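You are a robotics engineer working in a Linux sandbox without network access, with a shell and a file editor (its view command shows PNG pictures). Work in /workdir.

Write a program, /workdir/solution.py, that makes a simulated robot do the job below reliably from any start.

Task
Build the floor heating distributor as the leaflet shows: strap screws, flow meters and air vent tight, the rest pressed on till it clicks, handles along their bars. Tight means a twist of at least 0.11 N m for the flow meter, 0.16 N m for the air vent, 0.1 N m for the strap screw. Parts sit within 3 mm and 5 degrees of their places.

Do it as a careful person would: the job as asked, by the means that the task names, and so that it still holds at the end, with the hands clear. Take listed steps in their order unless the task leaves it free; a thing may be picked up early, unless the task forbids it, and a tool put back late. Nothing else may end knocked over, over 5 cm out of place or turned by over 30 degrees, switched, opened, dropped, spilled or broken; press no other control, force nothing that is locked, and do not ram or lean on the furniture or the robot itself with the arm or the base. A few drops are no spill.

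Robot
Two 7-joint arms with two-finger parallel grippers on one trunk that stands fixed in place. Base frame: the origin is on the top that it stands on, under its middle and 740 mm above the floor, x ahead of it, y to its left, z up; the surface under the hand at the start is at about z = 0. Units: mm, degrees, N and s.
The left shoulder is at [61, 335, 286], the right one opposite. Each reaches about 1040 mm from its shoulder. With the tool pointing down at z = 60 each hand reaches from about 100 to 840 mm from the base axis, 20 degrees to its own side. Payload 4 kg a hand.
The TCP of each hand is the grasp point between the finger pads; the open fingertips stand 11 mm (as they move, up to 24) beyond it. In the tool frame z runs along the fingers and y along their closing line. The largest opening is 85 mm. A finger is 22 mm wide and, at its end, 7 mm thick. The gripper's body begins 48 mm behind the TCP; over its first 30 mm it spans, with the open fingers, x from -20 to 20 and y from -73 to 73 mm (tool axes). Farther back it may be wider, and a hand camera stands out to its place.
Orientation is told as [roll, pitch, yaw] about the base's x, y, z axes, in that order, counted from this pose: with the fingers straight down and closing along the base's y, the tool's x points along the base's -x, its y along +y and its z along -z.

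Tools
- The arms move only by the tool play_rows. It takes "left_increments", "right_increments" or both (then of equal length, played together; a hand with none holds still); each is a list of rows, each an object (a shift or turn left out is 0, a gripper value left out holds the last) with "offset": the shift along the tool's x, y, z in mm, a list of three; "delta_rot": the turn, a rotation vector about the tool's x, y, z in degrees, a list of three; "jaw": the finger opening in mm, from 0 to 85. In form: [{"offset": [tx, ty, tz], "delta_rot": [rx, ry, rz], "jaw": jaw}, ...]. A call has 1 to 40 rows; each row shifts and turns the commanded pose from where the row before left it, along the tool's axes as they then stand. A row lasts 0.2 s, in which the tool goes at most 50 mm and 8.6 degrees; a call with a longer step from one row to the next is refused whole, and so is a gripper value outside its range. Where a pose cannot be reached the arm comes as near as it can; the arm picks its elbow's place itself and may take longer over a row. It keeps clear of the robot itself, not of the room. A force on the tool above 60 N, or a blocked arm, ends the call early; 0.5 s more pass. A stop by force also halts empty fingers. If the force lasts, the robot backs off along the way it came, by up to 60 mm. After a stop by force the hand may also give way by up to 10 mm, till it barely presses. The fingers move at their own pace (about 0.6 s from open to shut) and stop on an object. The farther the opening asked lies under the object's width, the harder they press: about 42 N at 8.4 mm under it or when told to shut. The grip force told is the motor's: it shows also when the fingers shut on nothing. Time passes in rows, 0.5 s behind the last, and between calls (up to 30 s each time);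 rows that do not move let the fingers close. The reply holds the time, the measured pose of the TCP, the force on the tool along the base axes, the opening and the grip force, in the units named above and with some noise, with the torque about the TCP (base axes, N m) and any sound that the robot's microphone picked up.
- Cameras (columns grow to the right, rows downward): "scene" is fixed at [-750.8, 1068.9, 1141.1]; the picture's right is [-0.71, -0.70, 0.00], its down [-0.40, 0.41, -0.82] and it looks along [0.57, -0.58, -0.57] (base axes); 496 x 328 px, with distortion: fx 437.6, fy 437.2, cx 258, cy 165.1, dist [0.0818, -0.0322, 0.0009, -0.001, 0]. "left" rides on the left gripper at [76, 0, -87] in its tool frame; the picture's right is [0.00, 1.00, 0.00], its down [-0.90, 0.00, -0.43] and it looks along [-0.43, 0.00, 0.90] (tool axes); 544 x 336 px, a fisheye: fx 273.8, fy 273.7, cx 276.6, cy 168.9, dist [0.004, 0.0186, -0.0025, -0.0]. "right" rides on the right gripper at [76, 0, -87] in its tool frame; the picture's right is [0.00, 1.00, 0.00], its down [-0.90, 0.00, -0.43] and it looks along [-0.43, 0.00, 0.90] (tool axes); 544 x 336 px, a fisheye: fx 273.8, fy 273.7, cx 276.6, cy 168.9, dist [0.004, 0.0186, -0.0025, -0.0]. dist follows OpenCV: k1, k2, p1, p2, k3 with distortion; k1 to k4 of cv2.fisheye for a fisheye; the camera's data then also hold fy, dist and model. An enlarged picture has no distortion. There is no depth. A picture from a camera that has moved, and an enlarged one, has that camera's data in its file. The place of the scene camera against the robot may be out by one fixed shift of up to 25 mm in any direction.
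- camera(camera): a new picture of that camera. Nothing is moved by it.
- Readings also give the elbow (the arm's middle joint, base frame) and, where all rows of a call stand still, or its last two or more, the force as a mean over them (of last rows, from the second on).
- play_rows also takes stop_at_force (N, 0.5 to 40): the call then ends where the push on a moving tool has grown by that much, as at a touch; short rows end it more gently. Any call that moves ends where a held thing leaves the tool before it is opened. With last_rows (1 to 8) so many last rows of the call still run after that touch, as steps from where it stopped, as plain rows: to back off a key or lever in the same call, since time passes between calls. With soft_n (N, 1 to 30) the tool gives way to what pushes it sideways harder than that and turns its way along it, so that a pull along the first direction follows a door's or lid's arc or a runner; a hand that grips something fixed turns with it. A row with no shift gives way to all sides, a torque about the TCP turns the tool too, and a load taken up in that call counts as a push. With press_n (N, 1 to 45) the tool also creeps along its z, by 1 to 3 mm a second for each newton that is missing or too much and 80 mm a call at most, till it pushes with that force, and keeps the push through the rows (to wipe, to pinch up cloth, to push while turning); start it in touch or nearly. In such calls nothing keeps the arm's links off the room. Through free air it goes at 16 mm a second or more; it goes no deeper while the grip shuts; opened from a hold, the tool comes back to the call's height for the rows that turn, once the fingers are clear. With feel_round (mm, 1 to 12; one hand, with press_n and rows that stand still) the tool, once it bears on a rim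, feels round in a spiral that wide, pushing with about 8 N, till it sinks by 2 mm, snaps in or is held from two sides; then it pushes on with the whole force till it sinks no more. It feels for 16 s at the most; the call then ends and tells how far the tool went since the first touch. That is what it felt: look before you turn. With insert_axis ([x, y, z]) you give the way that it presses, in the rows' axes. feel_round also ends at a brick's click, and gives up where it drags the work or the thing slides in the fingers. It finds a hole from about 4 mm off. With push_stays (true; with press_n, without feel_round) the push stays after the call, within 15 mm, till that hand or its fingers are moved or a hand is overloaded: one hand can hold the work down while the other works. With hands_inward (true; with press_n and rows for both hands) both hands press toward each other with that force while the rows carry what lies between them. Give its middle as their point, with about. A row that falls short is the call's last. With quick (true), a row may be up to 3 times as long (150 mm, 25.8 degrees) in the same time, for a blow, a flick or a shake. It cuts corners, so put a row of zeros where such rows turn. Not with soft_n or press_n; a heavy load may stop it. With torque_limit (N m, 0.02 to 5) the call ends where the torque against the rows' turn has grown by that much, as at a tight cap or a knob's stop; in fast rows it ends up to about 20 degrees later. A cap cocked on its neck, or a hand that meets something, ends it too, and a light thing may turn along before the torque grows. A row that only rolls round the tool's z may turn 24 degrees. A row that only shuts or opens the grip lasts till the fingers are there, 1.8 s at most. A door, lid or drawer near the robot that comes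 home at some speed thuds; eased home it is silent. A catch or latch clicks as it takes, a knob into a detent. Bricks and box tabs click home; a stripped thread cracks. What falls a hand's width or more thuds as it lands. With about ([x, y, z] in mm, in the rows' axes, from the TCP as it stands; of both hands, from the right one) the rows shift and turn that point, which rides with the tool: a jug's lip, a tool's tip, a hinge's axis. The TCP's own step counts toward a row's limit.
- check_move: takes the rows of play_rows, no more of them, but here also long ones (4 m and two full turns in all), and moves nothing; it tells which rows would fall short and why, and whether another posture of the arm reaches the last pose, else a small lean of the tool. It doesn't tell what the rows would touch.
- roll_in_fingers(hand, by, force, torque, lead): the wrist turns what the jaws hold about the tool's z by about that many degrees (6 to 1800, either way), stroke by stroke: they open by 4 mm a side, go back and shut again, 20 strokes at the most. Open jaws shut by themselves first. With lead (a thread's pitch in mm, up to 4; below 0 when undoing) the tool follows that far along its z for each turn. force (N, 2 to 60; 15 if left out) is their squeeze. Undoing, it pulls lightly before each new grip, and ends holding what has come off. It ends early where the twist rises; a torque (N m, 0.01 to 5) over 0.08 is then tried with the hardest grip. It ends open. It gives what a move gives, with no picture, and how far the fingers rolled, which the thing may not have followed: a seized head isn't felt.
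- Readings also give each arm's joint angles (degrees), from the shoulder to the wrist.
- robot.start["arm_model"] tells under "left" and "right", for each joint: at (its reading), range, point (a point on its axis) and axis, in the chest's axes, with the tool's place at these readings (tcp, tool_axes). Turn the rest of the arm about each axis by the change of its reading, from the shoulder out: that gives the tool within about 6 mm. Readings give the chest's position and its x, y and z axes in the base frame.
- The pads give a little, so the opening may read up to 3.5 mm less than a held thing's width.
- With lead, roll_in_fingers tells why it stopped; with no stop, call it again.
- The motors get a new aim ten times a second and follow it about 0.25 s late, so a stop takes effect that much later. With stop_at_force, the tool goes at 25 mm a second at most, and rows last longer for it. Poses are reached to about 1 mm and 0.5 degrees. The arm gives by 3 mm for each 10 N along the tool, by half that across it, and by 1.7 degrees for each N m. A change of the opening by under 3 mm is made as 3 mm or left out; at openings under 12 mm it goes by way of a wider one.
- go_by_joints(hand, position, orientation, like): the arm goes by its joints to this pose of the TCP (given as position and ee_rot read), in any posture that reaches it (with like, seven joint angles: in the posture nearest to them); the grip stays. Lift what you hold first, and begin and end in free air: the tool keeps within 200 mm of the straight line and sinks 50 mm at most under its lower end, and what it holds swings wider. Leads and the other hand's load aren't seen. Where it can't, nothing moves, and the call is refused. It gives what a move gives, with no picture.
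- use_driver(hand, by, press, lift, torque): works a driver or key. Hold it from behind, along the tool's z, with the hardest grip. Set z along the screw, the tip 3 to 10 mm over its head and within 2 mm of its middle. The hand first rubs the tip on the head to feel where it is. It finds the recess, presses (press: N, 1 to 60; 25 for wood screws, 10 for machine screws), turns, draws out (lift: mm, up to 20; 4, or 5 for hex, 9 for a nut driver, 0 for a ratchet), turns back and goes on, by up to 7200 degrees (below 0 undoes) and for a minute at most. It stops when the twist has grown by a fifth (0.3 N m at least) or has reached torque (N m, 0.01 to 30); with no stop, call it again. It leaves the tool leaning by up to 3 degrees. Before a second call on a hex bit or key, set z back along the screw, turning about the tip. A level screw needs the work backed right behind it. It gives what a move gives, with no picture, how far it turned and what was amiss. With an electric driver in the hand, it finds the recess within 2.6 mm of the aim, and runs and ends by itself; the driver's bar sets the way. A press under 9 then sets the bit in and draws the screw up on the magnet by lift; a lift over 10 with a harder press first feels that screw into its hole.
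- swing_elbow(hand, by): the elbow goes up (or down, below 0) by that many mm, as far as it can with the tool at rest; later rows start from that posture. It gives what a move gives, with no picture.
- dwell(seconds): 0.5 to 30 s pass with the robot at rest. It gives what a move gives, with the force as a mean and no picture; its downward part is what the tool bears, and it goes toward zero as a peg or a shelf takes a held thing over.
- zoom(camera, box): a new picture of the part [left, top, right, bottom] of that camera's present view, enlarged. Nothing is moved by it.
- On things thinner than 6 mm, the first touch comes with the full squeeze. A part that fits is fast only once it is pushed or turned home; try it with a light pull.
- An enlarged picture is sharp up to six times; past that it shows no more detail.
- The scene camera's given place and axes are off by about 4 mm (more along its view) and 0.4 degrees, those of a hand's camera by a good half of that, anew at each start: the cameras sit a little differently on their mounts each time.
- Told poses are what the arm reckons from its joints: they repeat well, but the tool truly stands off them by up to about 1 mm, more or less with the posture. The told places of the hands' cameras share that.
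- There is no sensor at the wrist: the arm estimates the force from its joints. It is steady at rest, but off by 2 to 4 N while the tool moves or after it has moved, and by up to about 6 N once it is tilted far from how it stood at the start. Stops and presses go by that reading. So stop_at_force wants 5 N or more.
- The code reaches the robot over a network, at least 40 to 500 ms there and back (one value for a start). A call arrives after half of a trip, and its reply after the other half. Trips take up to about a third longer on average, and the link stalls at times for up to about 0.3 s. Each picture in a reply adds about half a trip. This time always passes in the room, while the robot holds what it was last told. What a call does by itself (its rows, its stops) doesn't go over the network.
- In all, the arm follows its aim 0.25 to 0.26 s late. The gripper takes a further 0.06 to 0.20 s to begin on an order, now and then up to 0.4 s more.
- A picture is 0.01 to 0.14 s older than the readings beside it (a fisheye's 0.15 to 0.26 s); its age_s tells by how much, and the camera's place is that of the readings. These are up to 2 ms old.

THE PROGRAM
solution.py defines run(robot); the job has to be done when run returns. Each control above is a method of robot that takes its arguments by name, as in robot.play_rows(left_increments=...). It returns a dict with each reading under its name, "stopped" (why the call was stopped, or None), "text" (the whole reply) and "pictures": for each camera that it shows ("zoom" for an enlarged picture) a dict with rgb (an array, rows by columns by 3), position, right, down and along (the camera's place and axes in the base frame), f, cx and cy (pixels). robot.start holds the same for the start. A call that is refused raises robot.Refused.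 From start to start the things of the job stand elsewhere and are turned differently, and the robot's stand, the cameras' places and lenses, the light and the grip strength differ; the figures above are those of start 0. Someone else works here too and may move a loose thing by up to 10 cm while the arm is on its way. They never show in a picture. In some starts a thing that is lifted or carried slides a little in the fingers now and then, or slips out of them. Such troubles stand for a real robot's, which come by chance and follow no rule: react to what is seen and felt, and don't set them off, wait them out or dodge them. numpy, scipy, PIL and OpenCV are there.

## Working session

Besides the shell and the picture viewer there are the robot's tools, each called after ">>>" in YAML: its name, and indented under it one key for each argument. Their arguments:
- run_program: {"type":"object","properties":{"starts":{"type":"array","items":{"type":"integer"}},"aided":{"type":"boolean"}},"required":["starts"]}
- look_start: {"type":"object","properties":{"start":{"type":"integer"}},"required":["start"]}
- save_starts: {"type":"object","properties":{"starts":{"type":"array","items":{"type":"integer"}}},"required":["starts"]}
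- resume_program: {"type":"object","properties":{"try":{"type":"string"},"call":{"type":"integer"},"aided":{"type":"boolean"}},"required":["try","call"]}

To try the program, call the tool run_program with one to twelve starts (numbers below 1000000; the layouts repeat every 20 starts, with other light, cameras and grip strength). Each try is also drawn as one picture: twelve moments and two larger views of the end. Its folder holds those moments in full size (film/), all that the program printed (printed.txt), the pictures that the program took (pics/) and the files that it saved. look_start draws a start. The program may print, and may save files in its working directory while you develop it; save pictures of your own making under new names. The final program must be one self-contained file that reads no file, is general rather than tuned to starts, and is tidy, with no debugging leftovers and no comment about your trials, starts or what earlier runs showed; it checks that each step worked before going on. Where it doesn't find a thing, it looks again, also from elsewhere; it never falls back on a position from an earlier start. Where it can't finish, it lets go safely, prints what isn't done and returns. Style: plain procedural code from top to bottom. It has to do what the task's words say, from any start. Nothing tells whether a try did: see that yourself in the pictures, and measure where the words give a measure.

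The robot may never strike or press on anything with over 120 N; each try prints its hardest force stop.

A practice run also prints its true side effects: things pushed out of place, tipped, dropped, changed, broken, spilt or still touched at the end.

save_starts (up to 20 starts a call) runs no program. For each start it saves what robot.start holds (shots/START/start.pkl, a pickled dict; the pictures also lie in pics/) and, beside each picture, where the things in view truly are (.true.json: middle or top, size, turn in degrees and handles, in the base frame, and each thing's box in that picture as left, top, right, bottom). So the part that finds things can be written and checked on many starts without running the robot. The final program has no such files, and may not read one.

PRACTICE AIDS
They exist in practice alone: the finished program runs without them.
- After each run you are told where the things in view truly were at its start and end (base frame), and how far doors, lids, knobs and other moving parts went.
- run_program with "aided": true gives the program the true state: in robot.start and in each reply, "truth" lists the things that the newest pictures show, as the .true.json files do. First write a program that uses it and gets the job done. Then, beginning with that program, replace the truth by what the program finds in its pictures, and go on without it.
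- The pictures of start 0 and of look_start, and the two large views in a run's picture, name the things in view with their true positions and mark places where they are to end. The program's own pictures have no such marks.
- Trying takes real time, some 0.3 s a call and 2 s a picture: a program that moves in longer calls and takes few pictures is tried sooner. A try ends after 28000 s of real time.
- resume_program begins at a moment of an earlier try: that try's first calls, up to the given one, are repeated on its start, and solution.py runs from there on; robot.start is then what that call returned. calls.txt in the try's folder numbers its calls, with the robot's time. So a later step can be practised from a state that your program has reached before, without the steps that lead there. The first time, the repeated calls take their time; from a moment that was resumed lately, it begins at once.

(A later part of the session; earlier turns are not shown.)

```bash
cd /workdir; cat src/b_fit.py src/c_arm.py src/d_move.py
```

```text
# ---------------------------------------------------------------- pictures and fitting shapes to them

def project(view, points):
    """Pixels of base-frame points in an enlarged picture."""
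    q = apply(inverse(view['pose']), points)
    return view['centre'] + view['f'] * q[..., :2] / np.maximum(q[..., 2:], 1.0)


def on_plane(view, pixels, z):
    """Where the rays through these pixels meet the level z."""
    rays = np.c_[(np.atleast_2d(pixels) - view['centre']) / view['f'], np.ones(len(np.atleast_2d(pixels)))]
    rays = rays @ view['pose'][:3, :3].T
    eye = view['pose'][:3, 3]
    return eye + rays * ((z - eye[2]) / np.minimum(rays[:, 2], -0.05))[:, None]


def sample(image, pixels):
    """The image's values at pixels of any array shape."""
    count = pixels.size // 2
    grid = np.resize(pixels.astype(np.float32), (count // 512 + 1, 512, 2))
    values = cv2.remap(image, grid, None, cv2.INTER_LINEAR).reshape(-1, *image.shape[2:])
    return values[:count].reshape(pixels.shape[:-1] + image.shape[2:])


def colour_planes(rgb):
    """The logarithms of brightness and of two colour ratios."""
    r, g, b = cv2.split(cv2.log(cv2.GaussianBlur(rgb.astype(np.float32), (0, 0), 1.1) + 14))
    return cv2.merge([(r + g + b) / 3, r - g, g - b])


def colour_gains(rgb):
    """The factors that take a camera's cast and dimness out, as judged by the wood in a picture of the table."""
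    rgb = np.asarray(rgb)[20:250, 100:440]
    yellowish = colour_planes(rgb)[..., 2]
    low, high = np.percentile(yellowish, [70, 90])
    gains = [120, 98, 70] / np.maximum(np.median(rgb[(low <= yellowish) & (yellowish <= high)], axis=0), 1)
    return gains / min(gains.min(), 1)


def plane_gradients(rgb):
    """Gradients along a picture's two axes; colour counts more than shade."""
    planes = colour_planes(rgb) * np.float32([1, 1.8, 1.8])
    return [cv2.Sobel(planes, -1, dx, 1 - dx, scale=0.125) for dx in (1, 0)]


def remembered(work):
    """Keeps what is worked out from a view, though only for the last few pictures, to spare memory."""
    kept = []

    def fetch(view):
        if not any(view['rgb'] is rgb for rgb, _ in kept):
            kept[:] = kept[-2:] + [(view['rgb'], work(view))]
        return next(value for rgb, value in kept if view['rgb'] is rgb)
    return fetch


@remembered
def gradients(view):
    return plane_gradients(view['rgb'])


def in_sight(view, points):
    """Which of the points neither the robot nor the view's screens hide."""
    seen = sample(view['free'], project(view, points)) > 0
    for screen, place in view.get('screens', ()):
        seen &= ~hidden(screen, apply(inverse(place), points), apply(inverse(place), view['pose'][:3, 3]))
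    return seen


def edge_search(view, shape, pose, reach, count):
    """For points on the shape's outline: the picture's strongest edges across it, within reach (mm)."""
    eye = apply(inverse(pose), view['pose'][:3, 3])
    corners = corners_of(shape)
    scale = view['f'] / np.linalg.norm(corners.mean(0) - eye)
    points, way = outline(shape, eye, max(2.5 / scale, np.ptp(corners, axis=0).sum() * 4 / count))
    points, way = apply(pose, points), way @ pose[:3, :3].T
    pixels = project(view, points)
    tangent = project(view, points + 0.1 * way) - pixels
    free = in_sight(view, points) & (np.linalg.norm(tangent, axis=1) > 0.02 * scale)
    points, pixels, tangent = points[free], pixels[free], unit(tangent[free])
    normal = tangent[:, ::-1] * [1, -1]
    steps = np.arange(-int(reach * scale) - 3, int(reach * scale) + 4)
    line = pixels[:, None] + steps[:, None] * normal[:, None]
    gx, gy = (sample(g, line) for g in gradients(view))
    across = np.linalg.norm(gx * normal[:, None, :1] + gy * normal[:, None, 1:], axis=2)
    along = np.linalg.norm(gx * tangent[:, None, :1] + gy * tangent[:, None, 1:], axis=2)
    before, here, after = across[:, :-2], across[:, 1:-1], across[:, 2:]
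    power = np.maximum(here - 1.5 * along[:, 1:-1], 0) * (here >= before) * (here > after)
    offset = steps[1:-1] + 0.5 * (before - after) / np.minimum(before - 2 * here + after, -1e-6)
    best = np.argsort(-power, axis=1)[:, :5]
    power, offset = np.take_along_axis(power, best, 1), np.take_along_axis(offset, best, 1)
    return {'points': points, 'pixels': pixels, 'normal': normal, 'scale': scale,
            'offset': np.clip(offset, steps[0], steps[-1]), 'strength': power ** 2 / (power ** 2 + 0.035 ** 2)}


def twisted(pivot, twist):
    """The base-frame motion that shifts by twist[:3] and turns by twist[3:] (degrees) in the pivot's frame."""
    return pivot @ shift(*twist[:3]) @ turn(twist[3:], 1) @ inverse(pivot)


def solve_edges(found, slopes, reach, stiffness, strain=0.0):
    """The change of the unknowns that lays most outline points on edges, sought with a narrowing window.

    Springs of the given stiffness, stretched by strain already, hold the unknowns back."""
    offset = np.concatenate([f['offset'] / f['scale'] for f in found])
    strength = np.concatenate([f['strength'] for f in found])
    pixel = np.concatenate([np.full(len(f['offset']), 1 / f['scale']) for f in found])
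    slopes = np.concatenate(slopes)
    change = np.zeros(slopes.shape[1])
    for width in reach * np.geomspace(0.6, 0.15, 9):
        miss = offset - (slopes @ change)[:, None]
        pull = strength * np.exp(-0.5 * (miss / np.maximum(width, 0.8 * pixel)[:, None]) ** 2)
        pull /= pull.sum(1, keepdims=True) + 0.25
        normal_matrix = slopes.T @ (slopes * pull.sum(1)[:, None]) + np.diag(stiffness)
        change += np.linalg.solve(normal_matrix, slopes.T @ (pull * miss).sum(1) - stiffness * (strain + change))
    return change


def edge_slopes(view, found, motions):
    """How far (mm) each small motion carries the outline points across their edges."""
    return np.stack([((project(view, apply(m, found['points'])) - found['pixels']) * found['normal']).sum(1)
                     for m in motions], axis=1) / found['scale']


def edge_score(found):
    """The share of outline points that lie on an edge."""
    hits = [(f['strength'] * (np.abs(f['offset']) < max(1.6, 0.45 * f['scale']))).max(1, initial=0) for f in found]
    return np.concatenate(hits).sum() / max(sum(map(len, hits)), 20)


def fit(views, shape, pose, free, reaches=(4, 2, 1), axes=np.eye(4), count=400, spread=(4, 14)):
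    """Moves a shape till its outline lies on the views' edges; returns its pose and the score.

    free lists what may change: 0 to 2 are shifts along, 3 to 5 turns about the given axes. spread tells
    how far the pose is likely to be off, in mm and in degrees; a view's slack, how far the view itself is."""
    slacks = np.repeat([view.get('slack', 0.001) for view in views], 2)
    stiffness = np.r_[np.where(np.array(free) < 3, *spread), slacks] ** -2.0
    strain = np.zeros(len(stiffness))

    def search_all(reach):
        return [edge_search(view, shape, shift(*view['pose'][:3, :2] @ aside) @ pose, reach, count)
                for view, aside in zip(views, strain[len(free):].reshape(-1, 2))]

    for reach in reaches:
        pivot = shift(*apply(pose, corners_of(shape).mean(0)))
        pivot[:3, :3] = axes[:3, :3]
        motions = [twisted(pivot, 0.1 * np.eye(6)[k]) for k in free]
        found = search_all(reach)
        slopes = [np.c_[10 * edge_slopes(view, f, motions), np.kron(own, f['normal'])]
                  for view, f, own in zip(views, found, np.eye(len(views)))]
        change = solve_edges(found, slopes, reach, stiffness, strain)
        pose, strain = twisted(pivot, change[:len(free)] @ np.eye(6)[list(free)]) @ pose, strain + change
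    return pose, edge_score(search_all(0.6))


# ---------------------------------------------------------------- the arms' kinematics

def arm_pose(hand, joints):
    """The tool's pose at these joint angles, and each joint's point and axis."""
    model = STATE['model'][hand]
    pose, points, axes = shift(*STATE['chest']), [], []
    for point, axis, angle in zip(model['point'], model['axis'], np.radians(joints - model['at'])):
        points.append(pose[:3, :3] @ point + pose[:3, 3])
        axes.append(pose[:3, :3] @ axis)
        step = np.eye(4)
        step[:3, :3] = cv2.Rodrigues(axis * angle)[0]
        step[:3, 3] = point - step[:3, :3] @ point
        pose = pose @ step
    return pose @ model['tool'], np.array(points), np.array(axes)


def follow(hand, joints, goal, steps=3, weights=np.ones(7)):
    """The joint angles that reach the goal with the least change, or None."""
    for _ in range(steps):
        pose, points, axes = arm_pose(hand, joints)
        error = np.r_[(goal[:3, 3] - pose[:3, 3]) / 300, cv2.Rodrigues(goal[:3, :3] @ pose[:3, :3].T)[0].ravel()]
        if np.linalg.norm(error) < 0.002:
            return joints
        jacobian = np.r_[np.cross(axes, pose[:3, 3] - points).T / 300, axes.T] * weights
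        change = weights * (jacobian.T @ np.linalg.solve(jacobian @ jacobian.T + 1e-3 * np.eye(6), error))
        joints = joints + np.degrees(change) * min(1, 0.6 / np.abs(change).max())
    return joints if np.linalg.norm(error) < 0.02 else None


def joint_room(hand, joints):
    """Degrees left to the nearest joint limit; the elbow needs least."""
    low, high = STATE['model'][hand]['range'].T
    return (np.minimum(joints - low, high - joints) * [1, 1, 1, 3, 1.5, 1.5, 0.7]).min()


def wrist_reach(hand, tool):
    """The way from the shoulder to the wrist."""
    return apply(tool, [0, 0, -WRIST]) - STATE['chest'] - STATE['model'][hand]['point'][1]


def postures(hand, goal):
    """Elbow-up postures that reach the goal clear of the joint limits, the plainest first."""
    reach = wrist_reach(hand, goal)
    span = np.linalg.norm(reach)
    if not 255 < span < 722:
        return
    elbow = 180 - np.degrees(np.arccos((UPPER_ARM ** 2 + FOREARM ** 2 - span ** 2) / (2 * UPPER_ARM * FOREARM)))
    lean = angle_between(reach, Z) - np.degrees(np.arcsin(FOREARM * np.sin(np.radians(elbow)) / span))
    for swivel, (roll, bend) in itertools.product((0, 35, -35), ((0, 50), (0, -50), (90, 50), (-90, 50))):
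        joints = np.array([-SIDE[hand] * heading(reach), lean, swivel, elbow, roll, bend, 0.0])
        pose, _, axes = arm_pose(hand, joints)
        joints[6] = rotvec(goal @ inverse(pose)) @ axes[6]
        joints = follow(hand, joints, goal, 25, np.array([1, 1, 0, 1, 1, 1, 1.0]))
        if joints is not None:
            joints = wrap(joints)
            if joint_room(hand, joints) > 10 and abs(joints[4]) < 125 and abs(joints[1]) < 95:
                yield joints


def between(start, goal, step=40.0, turn_step=8.0):
    """Poses along the straight way from one pose to another."""
    tip = np.cross(start[:3, 2], goal[:3, 2])
    tip = unit(tip) * angle_between(start[:3, 2], goal[:3, 2])
    spin = rotvec(inverse(turn(tip, 1) @ start) @ goal)[2]
    way = goal[:3, 3] - start[:3, 3]
    count = int(max(np.linalg.norm(way) / step, np.hypot(np.linalg.norm(tip), spin) / turn_step)) + 1
    poses = []
    for share in np.arange(1, count + 1) / count:
        poses.append(turn(tip, share) @ start @ turn(Z, spin * share))
        poses[-1][:3, 3] = start[:3, 3] + way * share
    return poses


def rehearse(hand, joints, poses, room=6):
    """The joint angles along these poses, or None where a joint would come near its limit."""
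    least, track = min(room, joint_room(hand, joints) - 1), []
    for pose in poses:
        joints = follow(hand, joints, pose, 6)
        if joints is None or joint_room(hand, joints) < least:
            return None
        track.append(joints)
    return track


# ---------------------------------------------------------------- what stands in the way

MAP_CORNER, MAP_SIZE = np.array([-450, -1050]), np.array([1500, 2100])
ROBOT_FEET = [lathe([(0, 51), (55, 51)], 'black', 16), box((-170, 77), (-29, 29), (85, 103), 'black')] + [
    lathe([(0, 50), (340, 50)], 'white', 12, shift(60, y)) for y in (-330, 330)]
ROBOT_POST = piece([(x, y, z) for x, z in ((30, 0), (30, 110), (-300, 900), (-450, 0)) for y in (-26, 26)], 'black')


def height_map(things):
    """The height of the highest thing over each square millimetre of the table."""
    heights = np.zeros(MAP_SIZE, np.float32)
    for shape, pose in [(ROBOT_FEET + [ROBOT_POST], np.eye(4))] + [(SHAPES[t['kind']], t['pose']) for t in things]:
        for p in shape:
            corners, planes = apply(pose, p['corners']), p['planes'] @ inverse(pose)
            cells = np.clip((corners[:, :2] - MAP_CORNER).round().astype(np.int32), 0, MAP_SIZE - 1)
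            low, high = cells.min(0), cells.max(0) + 1
            inside = cv2.fillConvexPoly(np.zeros(high - low, np.uint8), cv2.convexHull((cells - low)[:, ::-1].copy()), 1)
            x, y = np.ogrid[low[0]:high[0], low[1]:high[1]]
            top = np.full(inside.shape, corners[:, 2].max())
            for a, b, c, d in planes[planes[:, 2] > 0.3]:
                top = np.minimum(top, -(a * (x + MAP_CORNER[0]) + b * (y + MAP_CORNER[1]) + d) / c)
            heights[x, y] = np.maximum(heights[x, y], top * inside)
    return heights


def widened(heights, margin):
    """The map with everything grown sideways by a margin."""
    return cv2.dilate(heights, np.ones((2 * margin + 1,) * 2, np.uint8))


def airspace():
    """The map that a travelling hand has to stay above."""
    return np.maximum(widened(height_map(standing()), 14) + 14, 42)


def gap(heights, points):
    """How far the lowest of the points is above the map."""
    cells = np.clip((points[:, :2] - MAP_CORNER).round().astype(int), 0, MAP_SIZE - 1)
    return (points[:, 2] - heights[cells[:, 0], cells[:, 1]]).min()


def standing(but=None):
    """All known things that are in no hand."""
    return [t for t in STATE['things'] if t is not but and not any(t is held for held in STATE['held'].values())]


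def load_skin(hand):
    """Points on a gripper and on what it holds, in the tool's frame; what is held anyhow may hang lower."""
    held, points = STATE['held'][hand], gripper_skin(round(opening_of(hand)))
    if held is None:
        return points
    load = apply(held['grasp'], SKINS[held['kind']])
    return np.r_[points, load, load[::3] + [0, 0, 25 * held['rough']]]


def skeleton(hand, joints):
    """Balls (x, y, z, radius) that fill an arm: ten in the upper arm, ten in the forearm, the rest in the hand."""
    pose, points, _ = arm_pose(hand, joints)
    hand_balls = np.r_[np.linspace([0, 0, -280, 50], [0, 0, -100, 50], 6),
                       [[0, 40, -65, 40], [0, -40, -65, 40], [0, 35, -10, 35], [0, -35, -10, 35], [65, 0, -125, 50]]]
    held = STATE['held'][hand]
    if held and LENGTHS[held['kind']] > 100:
        hand_balls = np.r_[hand_balls, [[*p, 15] for p in apply(held['grasp'], SKINS[held['kind']][::25])]]
    links = np.r_[np.linspace(points[1], points[3], 10), np.linspace(points[3], points[5], 10)]
    return np.r_[np.c_[links, np.full(20, 55.0)], np.c_[apply(pose, hand_balls[:, :3]), hand_balls[:, 3]]]


def ball_gap(a, b):
    return (np.linalg.norm(a[:, None, :3] - b[:, :3], axis=2) - a[:, None, 3] - b[:, 3]).min()


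def arms_clear(hand, joints, other_balls, room=25):
    """Whether a hand is clear of its own upper arm, and the whole arm of the other one."""
    balls = skeleton(hand, joints)
    return ball_gap(balls[22:], balls[:8]) > room - 20 and ball_gap(balls, other_balls) > room


def free_posture(hand, joints, heights, points, room=25):
    """Whether the hand is above the map and the arms are clear."""
    return (gap(heights, apply(arm_pose(hand, joints)[0], points)) > 0
            and arms_clear(hand, joints, skeleton(OTHER[hand], joints_of(OTHER[hand])), room))


# ---------------------------------------------------------------- moving the arms

def call(control, **arguments):
    """Uses one of the robot's controls and keeps its readings."""
    try:
        reply = getattr(STATE['robot'], control)(**arguments)
    except STATE['robot'].Refused as refusal:
        raise Trouble(f'{control} was refused: {refusal}') from None
    STATE['reading'] = {**STATE['reading'], **reply}
    STATE['snaps'] += any('heard' in line and ('snap' in line or 'click' in line) for line in reply['text'].splitlines())
    log_call(control, arguments, reply)  #dev
    return reply


def tool_of(hand):
    pose = shift(*STATE['reading'][hand + '_position'])
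    pose[:3, :3] = Rotation.from_euler('xyz', STATE['reading'][hand + '_ee_rot'], degrees=True).as_matrix()
    return pose @ DOWN


def joints_of(hand):
    return np.array(STATE['reading'][hand + '_joint angles'], float)


def opening_of(hand):
    return float(np.clip(STATE['reading'][hand + '_grip_width'], 0, 85))


def miss(a, b):
    """How far apart two poses are, in mm or degrees, whichever is more."""
    return max(np.linalg.norm(a[:3, 3] - b[:3, 3]), np.linalg.norm(rotvec(inverse(a) @ b)))


def play(hand, poses, jaw=None, **options):
    """Runs rows through these poses; the reply is that of the last call."""
    for first in range(0, len(poses), 40):
        rows = []
        for pose in poses[first:first + 40]:
            step = inverse(STATE['aim'][hand]) @ pose
            rows.append({'offset': step[:3, 3].tolist(), 'delta_rot': rotvec(step).tolist()})
            rows[-1].update({} if jaw is None else {'jaw': float(np.clip(jaw, 0, 85))})
            STATE['aim'][hand] = pose
        reply = call('play_rows', **{hand + '_increments': rows}, **options)
        if reply['stopped']:
            STATE['aim'][hand] = tool_of(hand)
            break
    return reply


def rest(hand, rows=2, **options):
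    return play(hand, [STATE['aim'][hand]] * rows, **options)


def set_jaws(hand, opening):
    """Opens or shuts the fingers; returns the opening that they reach."""
    play(hand, [STATE['aim'][hand]], opening)
    return opening_of(hand)


def mind_stop(hand, reply):
    """Raises a trouble if a call was stopped, unless only because an empty hand came off something."""
    if reply['stopped'] and (STATE['held'][hand] or 'left the tool' not in reply['stopped']):
        raise Trouble(f'the {hand} hand was {reply["stopped"]}')


def move(hand, goal, step=40.0, jaw=None, within=3.0):
    """Goes straight to a pose in free air, and corrects what the tool misses it by."""
    for attempt in range(5):
        mind_stop(hand, play(hand, between(STATE['aim'][hand], goal, step) + [goal], jaw))
        if miss(tool_of(hand), goal) < (within if attempt < 2 else 3):
            return
        STATE['aim'][hand] = tool_of(hand)
    log('short', hand, (tool_of(hand) - goal)[:3, 3].round(1), miss(tool_of(hand), goal), joints_of(hand), STATE['reading'][hand + '_ft_force'])  #dev
    raise Trouble(f'the {hand} hand fell short')


def shifted(hand, joints, by):
    """The posture with the tool shifted so, or None."""
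    pose = arm_pose(hand, joints)[0]
    track = rehearse(hand, joints, between(pose, shift(*by) @ pose))
    return track and track[-1]


def route(hand, last, heights, detours, room):
    """Postures, a short swing apart, by which the arm can get to the last one clear of everything; or None."""
    first, points = joints_of(hand), load_skin(hand)
    stops = [shifted(hand, end, by) for end in (first, last) for by in detours] + [next(postures(hand, HUB[hand]))]
    stops = np.array([first, last] + [q for q in stops if q is not None and free_posture(hand, q, heights, points, room)])
    costs = np.abs(stops[:, None] - stops).max(2) + 25

    @functools.cache
    def free(a, b):
        track = np.linspace(stops[a], stops[b], int((costs[a, b] - 25) / 3) + 2)[1:]
        return all(free_posture(hand, joints, heights, points, room) for joints in track)

    while (before := dijkstra(costs, indices=0, return_predecessors=True)[1])[1] >= 0:
        way = [1]
        while way[0]:
            way.insert(0, before[way[0]])
        blocked = next((leg for leg in zip(way, way[1:]) if not free(*leg)), None)
        if blocked is None:
            return [joints for a, b in zip(way, way[1:])
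                    for joints in np.linspace(stops[a], stops[b], int((costs[a, b] - 25) / 65) + 2)[1:]]
        costs[blocked] = np.inf
    return None


def travel(hand, goal, posture=None):
    """Takes the tool to a pose in free air, round all that stands in the way; plans anew where the arm strays."""
    heights = airspace()
    ends = list(itertools.islice(postures(hand, goal), 3)) if posture is None else [posture]
    for _ in range(4):
        back_out(hand, heights)
        way = next(filter(None, (route(hand, last, heights, *latitude) for latitude in LATITUDES for last in ends)), None)
        if way and all(swing(hand, arm_pose(hand, joints)[0], joints) for joints in way[:-1]):
            swing(hand, goal, way[-1])
            if miss(tool_of(hand), goal) > 3:
                move(hand, goal)
            return
        if not way:
            break
    raise Trouble(f'the {hand} hand has no free way')


def swing(hand, goal, joints):
    """One short leg of a journey; returns whether it ends in the planned posture."""
    yaw = heading(-goal[:3, 0])
    leaning = turn(Z, -yaw) @ goal @ DOWN
    orientation = [heading([leaning[1, 1], -leaning[1, 2]]), heading([leaning[0, 0], -leaning[2, 0]]), yaw]
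    try:
        reply = call('go_by_joints', hand=hand, position=goal[:3, 3].tolist(), orientation=orientation, like=joints.tolist())
    except Trouble as refusal:  #dev
        log('REFUSED', joints_of(hand).round(), joints.round(), str(refusal)[:200])  #dev
        for pose in [arm_pose(hand, q)[0] for q in np.linspace(joints_of(hand), joints, 5)[1:-1]] + [goal]:  #dev
            move(hand, pose)  #dev
    except Trouble:
        for pose in [arm_pose(hand, q)[0] for q in np.linspace(joints_of(hand), joints, 5)[1:-1]] + [goal]:
            move(hand, pose)
    else:
        STATE['aim'][hand] = tool_of(hand) if reply['stopped'] else goal
        mind_stop(hand, reply)
    log('STRAY', (joints_of(hand) - joints).round(), joints.round()) if np.abs(joints_of(hand) - joints).max() > 8 else 0  #dev
    return np.abs(joints_of(hand) - joints).max() < 15


def way_out(heights, tool, points, spare=0):
    """From a low pose to one above the map: straight up, and then aside if something tall stands close by."""
    def headroom(over, aside):
        return max(20, 6 - gap(over, apply(aside @ tool, points))) + spare

    rise = headroom(heights, np.eye(4))
    if rise < 150 + spare:
        return [tool, shift(z=rise) @ tool]
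    asides = [shift(*reach * turn(Z, yaw)[:2, 0]) for reach in (25, 45) for yaw in range(0, 360, 30)]
    aside = min(asides, key=lambda a: headroom(heights, a) + np.linalg.norm(a[:2, 3]) / 2)
    rise = max(headroom(heights, aside), headroom(heights * (heights < 110), np.eye(4)))
    return [tool, shift(z=rise) @ tool, shift(z=rise) @ aside @ tool]


def back_out(hand, heights):
    """Takes the tool clear of the map, or of the low things on it where it is close beside a column."""
    if gap(heights, apply(tool_of(hand), load_skin(hand))) < 4:
        ways = [way_out(over, STATE['aim'][hand], load_skin(hand)) for over in (heights, heights * (heights < 160))]
        for pose in ways[int(miss(*ways[0][:2]) > 300)][1:]:
            move(hand, pose)


# How widely a route is sought: the shifts from its two ends that it may go by, and the room between the arms.
DETOURS = list(itertools.product((-110, 0, 110), (-110, 0, 110), (25, 130)))
LATITUDES = [([(0, 0, 70), (0, 0, 180)], 25), (DETOURS, 25), (DETOURS, 0)]
HUB = {hand: shift(360, SIDE[hand] * 330, 360) @ turn(Z, 180) @ DOWN for hand in HANDS}
PARKED = {hand: shift(290, SIDE[hand] * 580, 330) @ turn(Z, 180 + SIDE[hand] * 47) @ DOWN for hand in HANDS}


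@functools.cache
def parked_balls(hand):
    return skeleton(hand, next(postures(hand, PARKED[hand])))


def park(hand):
    if miss(tool_of(hand), PARKED[hand]) > 10:
        travel(hand, PARKED[hand])


def wake(robot):
    """Reads the start, and brings both hands up and apart."""
    start = robot.start
    STATE.update(robot=robot, reading=start, chest=np.array(start['chest position']), model={}, aim={}, snaps=0,
                 held=dict.fromkeys(HANDS), mount={hand: np.eye(4) for hand in HANDS},
                 gains={hand: colour_gains(start['pictures'][hand]['rgb']) for hand in HANDS},
                 things=[{'kind': 'unseen', 'pose': np.eye(4)}], lost=[], misses=[], troubles=0)
    log('gains', *[STATE['gains'][hand].round(2) for hand in HANDS])  #dev
    for hand in HANDS:
        model = {name: np.array(value, float) for name, value in start['arm_model'][hand].items()}
        model.update(axis=unit(model['axis']), tool=frame(model['tcp'], *model['tool_axes'][:0:-1]))
        STATE['model'][hand], STATE['aim'][hand] = model, tool_of(hand)
    for hand in sorted(HANDS, key=lambda h: -SIDE[h] * tool_of(h)[1, 3]):
        x, y, z = tool_of(hand)[:3, 3]
        move(hand, shift(380 - x, SIDE[hand] * max(0, 250 - SIDE[hand] * y), max(0, 330 - z)) @ tool_of(hand), jaw=85)
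    for hand in HANDS:
        park(hand)
        parked_balls(hand)
```

```bash
cd /workdir; cat src/e1_look.py src/e2_find.py
```

```text
# ---------------------------------------------------------------- taking pictures

FISHEYE_F, FISHEYE_CENTRE, FISHEYE_SIZE = 273.8, np.array([276.6, 168.9]), np.array([544, 336])
TURNS = np.array([0, 45, -45, 90, -90, 135, -135])


def snap(hand, point, size):
    """An enlarged picture about that many mm wide round a point, with a mask of what the robot leaves free."""
    x, y, z = apply(inverse(tool_of(hand) @ CAMERA), point)
    centre = FISHEYE_CENTRE + FISHEYE_F * np.arctan2(np.hypot(x, y), z) * unit(np.array([x, y]))
    half = min(FISHEYE_F * np.arctan(size / 2 / np.linalg.norm([x, y, z])), 160)
    centre = np.clip(centre, half, FISHEYE_SIZE - half)
    picture = call('zoom', camera=hand, box=np.r_[centre - half, centre + half].tolist())['pictures']['zoom']
    told = frame(picture['position'], picture['along'], picture['down'])
    view = {'hand': hand, 'told': told, 'pose': told @ STATE['mount'][hand], 'f': picture['f'],
            'centre': np.array([picture['cx'], picture['cy']]),
            'rgb': np.uint8(np.minimum(np.asarray(picture['rgb']) * STATE['gains'][hand] + 0.5, 255))}
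    view['free'] = free_mask(view)
    view['grippers'] = [(round(opening_of(each)), tool_of(each)) for each in HANDS]
    view['openings'] = [opening_of(each) for each in HANDS]; view['truth'] = STATE['reading'].get('truth')  #dev
    return view


def between_fingers(view):
    """The view for a thing that is held: the grippers hide only what is behind them."""
    screens = [([{**p, 'planes': p['planes'] - [0, 0, 0, 0.8]} for p in finger_shape(opening) + PALM[:3]], tool)
               for opening, tool in view['grippers']]
    return {**view, 'free': np.pad(np.ones(np.subtract(view['free'].shape, 8), np.uint8), 4), 'screens': screens}


def free_mask(view):
    """1 where neither the arms nor the grippers hide the scene."""
    mask = np.zeros(view['rgb'].shape[:2], np.uint8)
    to_camera = inverse(view['pose'])
    for hand in HANDS:
        tool = tool_of(hand)
        pieces = [apply(tool, p['corners']) for p in finger_shape(round(opening_of(hand))) + PALM]
        balls = skeleton(hand, joints_of(hand))[:20]
        pieces += [ball[:3] + ball[3] * unit(np.array(list(itertools.product((-1, 0, 1), repeat=3)))) for ball in balls]
        for corners in pieces + [p['corners'] for p in ROBOT_FEET]:
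            if apply(to_camera, corners)[:, 2].min() > 5:
                cv2.fillConvexPoly(mask, cv2.convexHull(project(view, corners).round().astype(np.int32)), 1)
    mask[[0, -1]] = mask[:, [0, -1]] = 1
    return 1 - cv2.dilate(mask, np.ones((7, 7), np.uint8))


def sight_lines(hand, joints, targets):
    """The share of the targets that this arm's camera sees past the arms, the leaflet and what is fitted."""
    eye = (arm_pose(hand, joints)[0] @ CAMERA)[:3, 3]
    columns = [np.linspace([60, y, 0, 50], [60, y, 290, 50], 7) for y in (-330, 330)]
    balls = np.concatenate([skeleton(hand, joints)[:20], skeleton(OTHER[hand], joints_of(OTHER[hand]))] + columns)
    rays = targets - eye
    share = np.clip((balls[:, :3] - eye) @ rays.T / (rays ** 2).sum(1), 0, 1)
    seen = (np.linalg.norm(eye + share[..., None] * rays - balls[:, None, :3], axis=2) > balls[:, 3:]).all(0)
    for thing in STATE['things']:
        if thing.get('seat') or thing['kind'] == 'leaflet':
            local = inverse(thing['pose'])
            seen &= ~hidden(SHAPES[thing['kind']], apply(local, targets), apply(local, eye))
    return seen.mean()


def things_of(*kinds):
    return [thing for thing in STATE['things'] if thing['kind'] in kinds]


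def viewpoint(point, distance, yaw, tilt):
    """The tool's pose that has the point in the picture above the fingers, seen from a tilt off the vertical."""
    sight = shift(*point) @ turn(Z, yaw) @ turn(Y, tilt) @ turn(Z, -90) @ turn(X, 180) @ shift(z=-distance)
    return sight @ inverse(CAMERA @ turn(X, 10))


def look_at(hand, point, size, distance=500, tilts=(0, 20, -20), turns=TURNS):
    """Goes to where the camera best sees the ground round a point, and takes a picture."""
    heights, points = airspace() + 2, load_skin(hand)
    targets = point + size * np.array([(x * k, y * k, 0) for k in (0.38, 0.1) for x in (-1, 0, 1) for y in (-1, 0, 1)])
    outward, choices = heading(point - [60, SIDE[hand] * 330, 0]), []
    for tilt, aside in itertools.product(tilts, turns):
        goal = viewpoint(point, distance, outward + aside, tilt)
        joints = next((q for q in itertools.islice(postures(hand, goal), 2)
                       if free_posture(hand, q, heights, points)), None)
        if joints is not None:
            choices.append((sight_lines(hand, joints, targets) - 0.002 * len(choices), goal, joints))
            if choices[-1][0] > 0.95:
                break
    for _, goal, joints in sorted(choices, key=lambda choice: -choice[0])[:3]:
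        try:
            travel(hand, goal, joints)
        except Trouble:
            continue
        rest(hand, 1)
        return snap(hand, point, size)
    return None


# ---------------------------------------------------------------- finding things in pictures

COLOURS = ('red', 'brass', 'blue', 'steel', 'white', 'black', 'dull', 'ground', 'plate', 'wood', 'straight', 'slanted')


def above(values, level, width):
    return np.clip(0.5 + (values - level) / width, 0, 1)


def wood_colour(planes, free):
    """The colour of the table's wood all over a picture, carried across whatever else is in it."""
    small, free = planes[::8, ::8], free[::8, ::8] > 0
    warm = free & (np.abs(small[..., 1:] - [0.17, 0.29]) < [0.14, 0.11]).all(2)
    overall = np.median(small[warm], axis=0) if warm.sum() > 300 else [np.median(small[..., 0]), 0.19, 0.29]
    wood = overall = np.float32(overall) + np.zeros_like(small)
    for _ in range(3):
        weight = (free * np.exp(-(((small - wood) / np.float32([0.6, 0.05, 0.06])) ** 2).sum(2)))[..., None]
        wood = cv2.GaussianBlur(weight * small + 0.02 * overall, (0, 0), 6)
        wood /= cv2.GaussianBlur(weight + 0.02, (0, 0), 6)[..., None]
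    return cv2.resize(wood, planes.shape[1::-1])


def colour_maps(view):
    """At half size, from 0 to 255: how well each pixel agrees with each colour, and how edges run on the table."""
    if 'maps' not in view:
        planes = colour_planes(view['rgb'])
        light, reddish, yellowish = cv2.split(planes - wood_colour(planes, view['free']))
        red, brass = above(reddish, 0.22, 0.15), above(yellowish, 0.13, 0.12)
        blue = above(-yellowish, 0.35, 0.1) * above(-reddish, 0.12, 0.08)
        pale = above(-reddish, 0.06, 0.06) * above(-yellowish, 0.08, 0.08) * (1 - blue)
        ground = 1 - np.maximum.reduce([red, brass, blue, pale])
        gx, gy = gradients(view)
        edges = ((gx - 1j * gy) ** 2).sum(2) / ((gx * gx + gy * gy).sum(2) + 0.025 ** 2)
        edges *= np.exp(2j * np.radians(heading(view['pose'][:3, 0])))
        maps = [red, brass, blue, pale, pale * above(light, 0, 0.4), pale * above(-light, 0.1, 0.4),
                pale * above(-light, -0.12, 0.25), ground, ground * above(-yellowish, 0.09, 0.08),
                ground * above(yellowish, -0.09, 0.08), 0.5 + edges.real / 2, 0.5 + edges.imag / 2]
        view['maps'] = np.dstack([cv2.pyrDown(np.uint8(255 * image)) for image in maps])
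    return view['maps']


def colour_weights(shape, which, seen):
    """For an image of piece numbers: how much each pixel counts toward each colour; small patches count more."""
    colours = np.array([p['colour'] for p in shape] + ['any'])[which]
    masks = {colour: (colours == colour) & seen for colour in set(colours[seen]) - {'any'}}
    total = sum(np.sqrt(mask.sum()) for mask in masks.values())
    weights = {colour: 0.7 * mask / np.sqrt(mask.sum()) / total for colour, mask in masks.items()}
    rim = (cv2.dilate(np.uint8(which >= 0), np.ones((5, 5), np.uint8)) > 0) & (which < 0) & seen
    return {COLOURS.index(colour): w for colour, w in {**weights, 'ground': 0.3 * rim / max(rim.sum(), 1)}.items()}


def colour_score(view, kind, pose):
    """How well a picture's colours agree with a thing at this pose, and the share of it that is in view."""
    pixels = project(view, apply(pose, corners_of(SHAPES[kind])))
    pitch = max(np.sqrt(cv2.contourArea(cv2.convexHull(np.float32(pixels))) / 350), 1)
    grid = np.dstack(np.meshgrid(*[np.arange(low - 3 * pitch, high + 3 * pitch, pitch)
                                   for low, high in zip(pixels.min(0), pixels.max(0))]))
    camera = inverse(pose) @ view['pose']
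    rays = np.c_[(grid.reshape(-1, 2) - view['centre']) / view['f'], np.ones(grid.size // 2)] @ camera[:3, :3].T
    depth, which = cast(SHAPES[kind], camera[:3, 3], rays)
    points = apply(pose, camera[:3, 3] + rays * np.where(which < 0, depth.min(initial=999), depth)[:, None])
    which, seen = which.reshape(grid.shape[:2]), in_sight(view, points).reshape(grid.shape[:2])
    values = sample(colour_maps(view), grid / 2) / 255
    score = sum((weight * values[..., colour]).sum() for colour, weight in colour_weights(SHAPES[kind], which, seen).items())
    return score, (seen & (which >= 0)).sum() / max((which >= 0).sum(), 1)


@functools.cache
def pattern(kind, number, cell):
    """A resting thing seen from above: its level, and its pixels' weights for the colours and the edge directions."""
    shape, pose = SHAPES[kind], rested(kind, RESTS[kind][number][0])
    half = int(np.linalg.norm(apply(pose, corners_of(shape))[:, :2], axis=1).max() / cell) + 4
    grid = cell * np.dstack(np.meshgrid(*[np.arange(-half, half + 1.0)] * 2)).reshape(-1, 2)
    starts = apply(inverse(pose), np.c_[grid, np.full(len(grid), 300)])
    depth, which = cast(shape, starts, np.tile(-pose[2, :3], (len(grid), 1)))
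    weights = colour_weights(shape, which.reshape(2 * half + 1, -1), np.ones((2 * half + 1,) * 2, bool))
    points, way = outline(shape, apply(inverse(pose), [0, 0, 3000]), cell / 2)
    points, way = apply(pose, points), way @ pose[:3, :3].T
    edges = np.zeros((2 * half + 1,) * 2, complex)
    np.add.at(edges, tuple((points[:, 1::-1] / cell + half).round().astype(int).T),
              -(way[:, 0] + 1j * way[:, 1]) ** 2 / len(points))
    return np.median(300 - depth[which >= 0]), weights, edges


def mosaic(views, level, cell):
    """The views' maps laid side by side on a level (rows along y), and the place of the first cell."""
    spans = [on_plane(view, [[0, 0], [543, 0], [0, 543], [543, 543]], level)[:, :2] for view in views]
    spans = [np.clip([span.min(0), span.max(0)], [-130, -850], [800, 850]) // cell for span in spans]
    first, last = np.min(spans, axis=(0, 1)), np.max(spans, axis=(0, 1))
    total = np.full((*np.int32(last - first)[::-1] + 1, len(COLOURS)), 1e-9, np.float32)
    total[..., :-2], total[..., -2:], weights = 1e-9 * 100, 1e-9 * 128, total[..., :1].copy()
    for view, (low, high) in zip(views, spans):
        x, y = np.meshgrid(*[cell * np.arange(a, b + 1) for a, b in zip(low, high)])
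        pixels = np.float32(project(view, np.dstack([x, y, np.full(x.shape, level)])))
        weight = cv2.remap(view['free'], pixels, None, cv2.INTER_NEAREST) * np.exp(-((pixels - 272) ** 2).sum(2) / 1e4)
        blur = int(np.linalg.norm(pixels[0, 0] - pixels[0, min(1, len(x[0]) - 1)]) / 2 + 0.5) | 1
        window = tuple(slice(int(a), int(b) + 1) for a, b in zip(low - first, high - first))[::-1]
        total[window] += weight[..., None] * cv2.remap(cv2.blur(colour_maps(view), (min(blur, 9),) * 2), pixels / 2, None, 1)
        weights[window] += weight[..., None]
    total /= 255 * weights
    total[..., -2:] = 2 * total[..., -2:] - 1
    return total, first * cell


def on_table(spot, margin=0):
    """Whether a spot is on the top round the plate."""
    return all((np.abs(spot[:2] - apply(plate['pose'], [0, 0, 0])[:2]) < np.array([392, 604]) - margin).all()
               for plate in things_of('plate'))


def ground_at(points):
    """The level of the table, the plate or a cradle's base under each point."""
    levels = np.zeros(len(points))
    for thing in things_of('plate', 'cradle'):
        corner = SHAPES[thing['kind']][0]['corners'].max(0)
        levels[(np.abs(apply(inverse(thing['pose']), points)[:, :2]) < corner[:2] - 1.5).all(1)] = corner[2]
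    return levels


def rough_matches(views, kinds, rests):
    """Places and turns on the table at which the kinds' patterns match the views."""
    cell = float(np.interp(min(LENGTHS[kind] for kind in kinds), [20, 60, 200], [1.5, 2.5, 4]).round(1))
    cases = [(kind, number) for kind in kinds for number in range(len(RESTS[kind][:rests]))]
    matches = []
    for level in {round(pattern(*case, cell)[0] / 16) * 16 for case in cases}:
        maps, corner = mosaic(views, level, cell)
        size = [cv2.getOptimalDFTSize(n + int(max(LENGTHS[kind] for kind in kinds) / cell) + 12) for n in maps.shape[:2]]
        spectrum = functools.cache(lambda colour: scipy.fft.rfft2(maps[..., colour], size))
        for kind, number in cases:
            height, weights, edges = pattern(kind, number, cell)
            if round(height / 16) * 16 != level:
                continue
            turned, period = RESTS[kind][number]
            share = 0.75 if kind == 'block' else 0.3
            best, best_yaw = np.zeros((2, *maps.shape[:2]), np.float32)
            for yaw in np.arange(0, max(period, 1), np.clip(400 * cell / LENGTHS[kind], 5, 20)):
                spin = cv2.getRotationMatrix2D((len(edges) // 2,) * 2, 180 - yaw, 1)
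                spun = 1.6 * share * edges * np.exp(2j * np.radians(yaw))
                kernels = {**{colour: (1 - share) * w for colour, w in weights.items()}, -2: spun.real, -1: spun.imag}
                score = scipy.fft.irfft2(sum(spectrum(colour) * scipy.fft.rfft2(cv2.warpAffine(np.float32(k), spin, k.shape), size)
                                             for colour, k in kernels.items()), size)
                score = score[len(edges) // 2:, len(edges) // 2:][:len(best), :best.shape[1]]
                best_yaw[score > best] = yaw
                best = np.maximum(best, score)
            peaks = np.argwhere((best == cv2.dilate(best, np.ones((7, 7), np.uint8))) & (best > 0.45))
            peaks = [(peak, corner + cell * peak[::-1]) for peak in sorted(peaks, key=lambda p: -best[tuple(p)])[:300]]
            matches += [{'kind': kind, 'rest': number, 'score': best[tuple(peak)],
                         'pose': rested(kind, turn(Z, best_yaw[tuple(peak)]) @ turned, *spot, *ground_at([[*spot, 0]]))}
                        for peak, spot in peaks if on_table(spot)][:12]
    return sorted(matches, key=lambda match: -match['score'])


def footprint(thing):
    return cv2.convexHull(np.float32(apply(thing['pose'], corners_of(SHAPES[thing['kind']]))[:, :2]))


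def clash(a, b):
    """Whether two things would take up much the same place."""
    if np.linalg.norm(middle_of(a) - middle_of(b)) > (LENGTHS[a['kind']] + LENGTHS[b['kind']]) / 2:
        return False
    prints = footprint(a), footprint(b)
    return cv2.intersectConvexConvex(*prints)[0] > 0.45 * min(map(cv2.contourArea, prints))


def best_views(views, thing, count):
    """The views that show most of a thing, nearest to their middle."""
    corners = apply(thing['pose'], corners_of(SHAPES[thing['kind']]))
    merits = [(sample(view['free'], project(view, corners)) > 0).mean()
              - np.linalg.norm(project(view, middle_of(thing)) - 272) / 1500 for view in views]
    return [views[k] for k in np.argsort(merits)[::-1][:count] if merits[k] > max(merits) - 0.3]


def likeness(views, kind, pose, edges):
    """From 0 to 1: how surely the views show this thing at this pose, given the score of its edges."""
    colours, shares = np.transpose([colour_score(view, kind, pose) for view in views])
    return edges ** 0.35 * (colours @ shares) / (shares.sum() + 1e-9) * min(1, shares.max() + 0.3)


def settled(part):
    """The nearest pose in which a part rests on the ground, with one end on the plate if it reaches over that."""
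    kind, middle = part['kind'], middle_of(part)
    turned = shift(*-part['pose'][:3, 3]) @ part['pose']
    turned = tipped(turned[:3, :3] @ resting_up(kind, turned[2, :3]), Z) @ turned
    points = apply(turned, SKINS[kind] - MIDDLES[kind])
    across = np.r_[np.linalg.svd(points[:, :2], full_matrices=False)[2][1], 0]
    ground = ground_at(points + middle)
    heights = {lean: (ground - apply(turn(across, lean), points)[:, 2]).max() for lean in np.arange(-10, 10.1, 0.5)}
    lean = min(heights, key=lambda lean: heights[lean] + 0.02 * abs(lean)) if np.ptp(ground) else 0
    return shift(*middle[:2], heights[lean]) @ turn(across, lean) @ turned @ shift(*-MIDDLES[kind])


def lying(views, kind, pose):
    """The best fit near a pose: flat on the ground, unless a propped pose fits clearly better."""
    shape = SHAPES[kind]
    flat = fit(views, shape, settled({'kind': kind, 'pose': pose}), (0, 1, 5), (5, 3, 2, 1))
    propped = max((fit(views, shape, guess, range(6), (6, 4, 2.5, 1.5, 1)) for guess in (pose, flat[0])),
                  key=lambda fitted: fitted[1])
    ends = MIDDLES[kind] + np.ptp(corners_of(shape), axis=0) / 2 * np.r_[np.eye(3), -np.eye(3)]
    differs = np.abs(apply(propped[0] - flat[0], ends)[:, 2]).max() > 2.5
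    sunk = apply(propped[0], corners_of(shape))[:, 2].min() < -2.5 - LENGTHS[kind] / 40 * (LENGTHS[kind] > 100)
    log('  flat %.2f propped %.2f' % (flat[1], propped[1]), (apply(propped[0] - flat[0], MIDDLES[kind])).round(1), round(angle_between(propped[0][2, :3], flat[0][2, :3]), 1))  #dev
    return propped if differs and not sunk and propped[1] > flat[1] + 0.08 else flat


def refined(match, views):
    """A rough match fitted to the edges in the views that show it best."""
    kind, big = match['kind'], LENGTHS[match['kind']] > 100
    views = best_views(views, match, 4 if 'bar' in kind else 2)
    pose, edges = fit(views[:2], SHAPES[kind], match['pose'], range(6) if 'bar' in kind else (0, 1, 5),
                      (8, 5, 3, 1.5) if big else (4, 2.5, 1.5), count=300 if big else 150)
    if big and kind in COUNTS and edges > 0.3:
        pose, edges = lying(views[:2], kind, pose)
    return {'kind': kind, 'pose': pose, 'score': likeness(views, kind, pose, edges) * 0.93 ** bool(match['rest'])}


def without(view, things):
    """The view with these things masked out, but for the plate's flat and what is of wood."""
    free = view['free'].copy()
    for thing in things:
        for p in SHAPES[thing['kind']]:
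            corners = apply(thing['pose'], p['corners'])
            if p['colour'] not in ('plate', 'wood') and apply(inverse(view['pose']), corners)[:, 2].min() > 5:
                hull = cv2.convexHull(project(view, corners).round().astype(np.int32))
                cv2.fillConvexPoly(free, hull, 0)
                cv2.polylines(free, [hull], True, 0, 12 if thing['kind'] == 'leaflet' else 3)
    colour_maps(view)
    return {**view, 'free': free}


def behind(view, things):
    """The view for fitting a thing that these others may hide in part."""
    spans = [project(view, apply(thing['pose'], corners_of(SHAPES[thing['kind']]))) for thing in things]
    return {**view, 'screens': [(SHAPES[thing['kind']], thing['pose']) for thing, span in zip(things, spans)
                                if span.min(0).max() < 544 and span.max(0).min() > 0]}


def identify(views, wanted, known=(), rests=None, least=0.45):
    """Up to the wanted number of each kind of thing that the views show besides the known ones."""
    views, found = [without(view, known) for view in views], []
    matches = rough_matches(views, list(wanted), rests)
    for _ in range(sum(wanted.values()) + 8):
        sure = [thing['kind'] for thing in found if thing['score'] > 0.68]
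        first = next((m for m in matches if sure.count(m['kind']) < wanted[m['kind']]), None)
        if first is None:
            break
        rivals = [m for m in matches if m['score'] > first['score'] - 0.2 and clash(m, first)]
        tries = rivals[:4] + [{**m, 'pose': shift(*middle_of(m)) @ turn(Z, 180) @ shift(*-middle_of(m)) @ m['pose']}
                              for m in rivals[:2] if RESTS[m['kind']][m['rest']][1] == 360]
        best = max((refined(m, views) for m in tries), key=lambda thing: thing['score'])
        matches = [m for m in matches if not any(m is r for r in rivals) and not (best['score'] > 0.55 and clash(m, best))]
        found.append(best)
    kept = []
    for thing in sorted(found, key=lambda t: -t['score']):
        if (thing['score'] > least and not any(clash(thing, other) for other in kept)
                and sum(other['kind'] == thing['kind'] for other in kept) < wanted[thing['kind']]):
            kept.append(thing)
    return kept


def calibrate(hand, views, plate):
    """Finds how a camera sits on its mount, and the plate, so that the plate's edges agree in all its views."""
    for reach in (5, 3, 2, 1.2, 0.8):
        for view in views:
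            view['pose'] = view['told'] @ STATE['mount'][hand]
        found = [edge_search(view, SHAPES['plate'], plate['pose'], reach, 900) for view in views]
        slides = [twisted(plate['pose'], 0.1 * np.eye(6)[k]) for k in (0, 1, 5)]
        slopes = [10 * edge_slopes(view, f, slides + [twisted(view['pose'], -0.1 * step) for step in np.eye(6)])
                  for view, f in zip(views, found)]
        change = solve_edges(found, slopes, reach, np.r_[0.1, 0.1, 0.1, 1, 1, 1, 20, 20, 20])
        plate['pose'] = plate['pose'] @ shift(*change[:2]) @ turn(Z, change[2])
        STATE['mount'][hand] = STATE['mount'][hand] @ twisted(np.eye(4), change[3:])
    return edge_score(found)


def find_leaflet(views, plate):
    """The leaflet stands somewhere behind the plate and faces it."""
    views = sorted(views, key=lambda view: np.linalg.norm(view['pose'][:2, 3] - apply(plate, [150, 0, 0])[:2]))[:3]
    fits = [fit(views, SHAPES['leaflet'], plate @ shift(x, y), (0, 1), (16, 8, 3), spread=(20, 10))
            for x in (175, 200, 225) for y in range(-60, 61, 12)]
    return {'kind': 'leaflet', 'pose': max(fits, key=lambda fitted: fitted[1])[0]}


def find_cradles(views, plate):
    """The bars' cradles stand off the two ends of the plate."""
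    cradles = [{'kind': 'cradle', 'pose': plate @ shift(35, y)} for y in (-235, 235)]
    for cradle in cradles:
        cradle['pose'] = fit(best_views(views, cradle, 3), SHAPES['cradle'], cradle['pose'], (0, 1), (6, 3, 1.5))[0]
    return cradles
```

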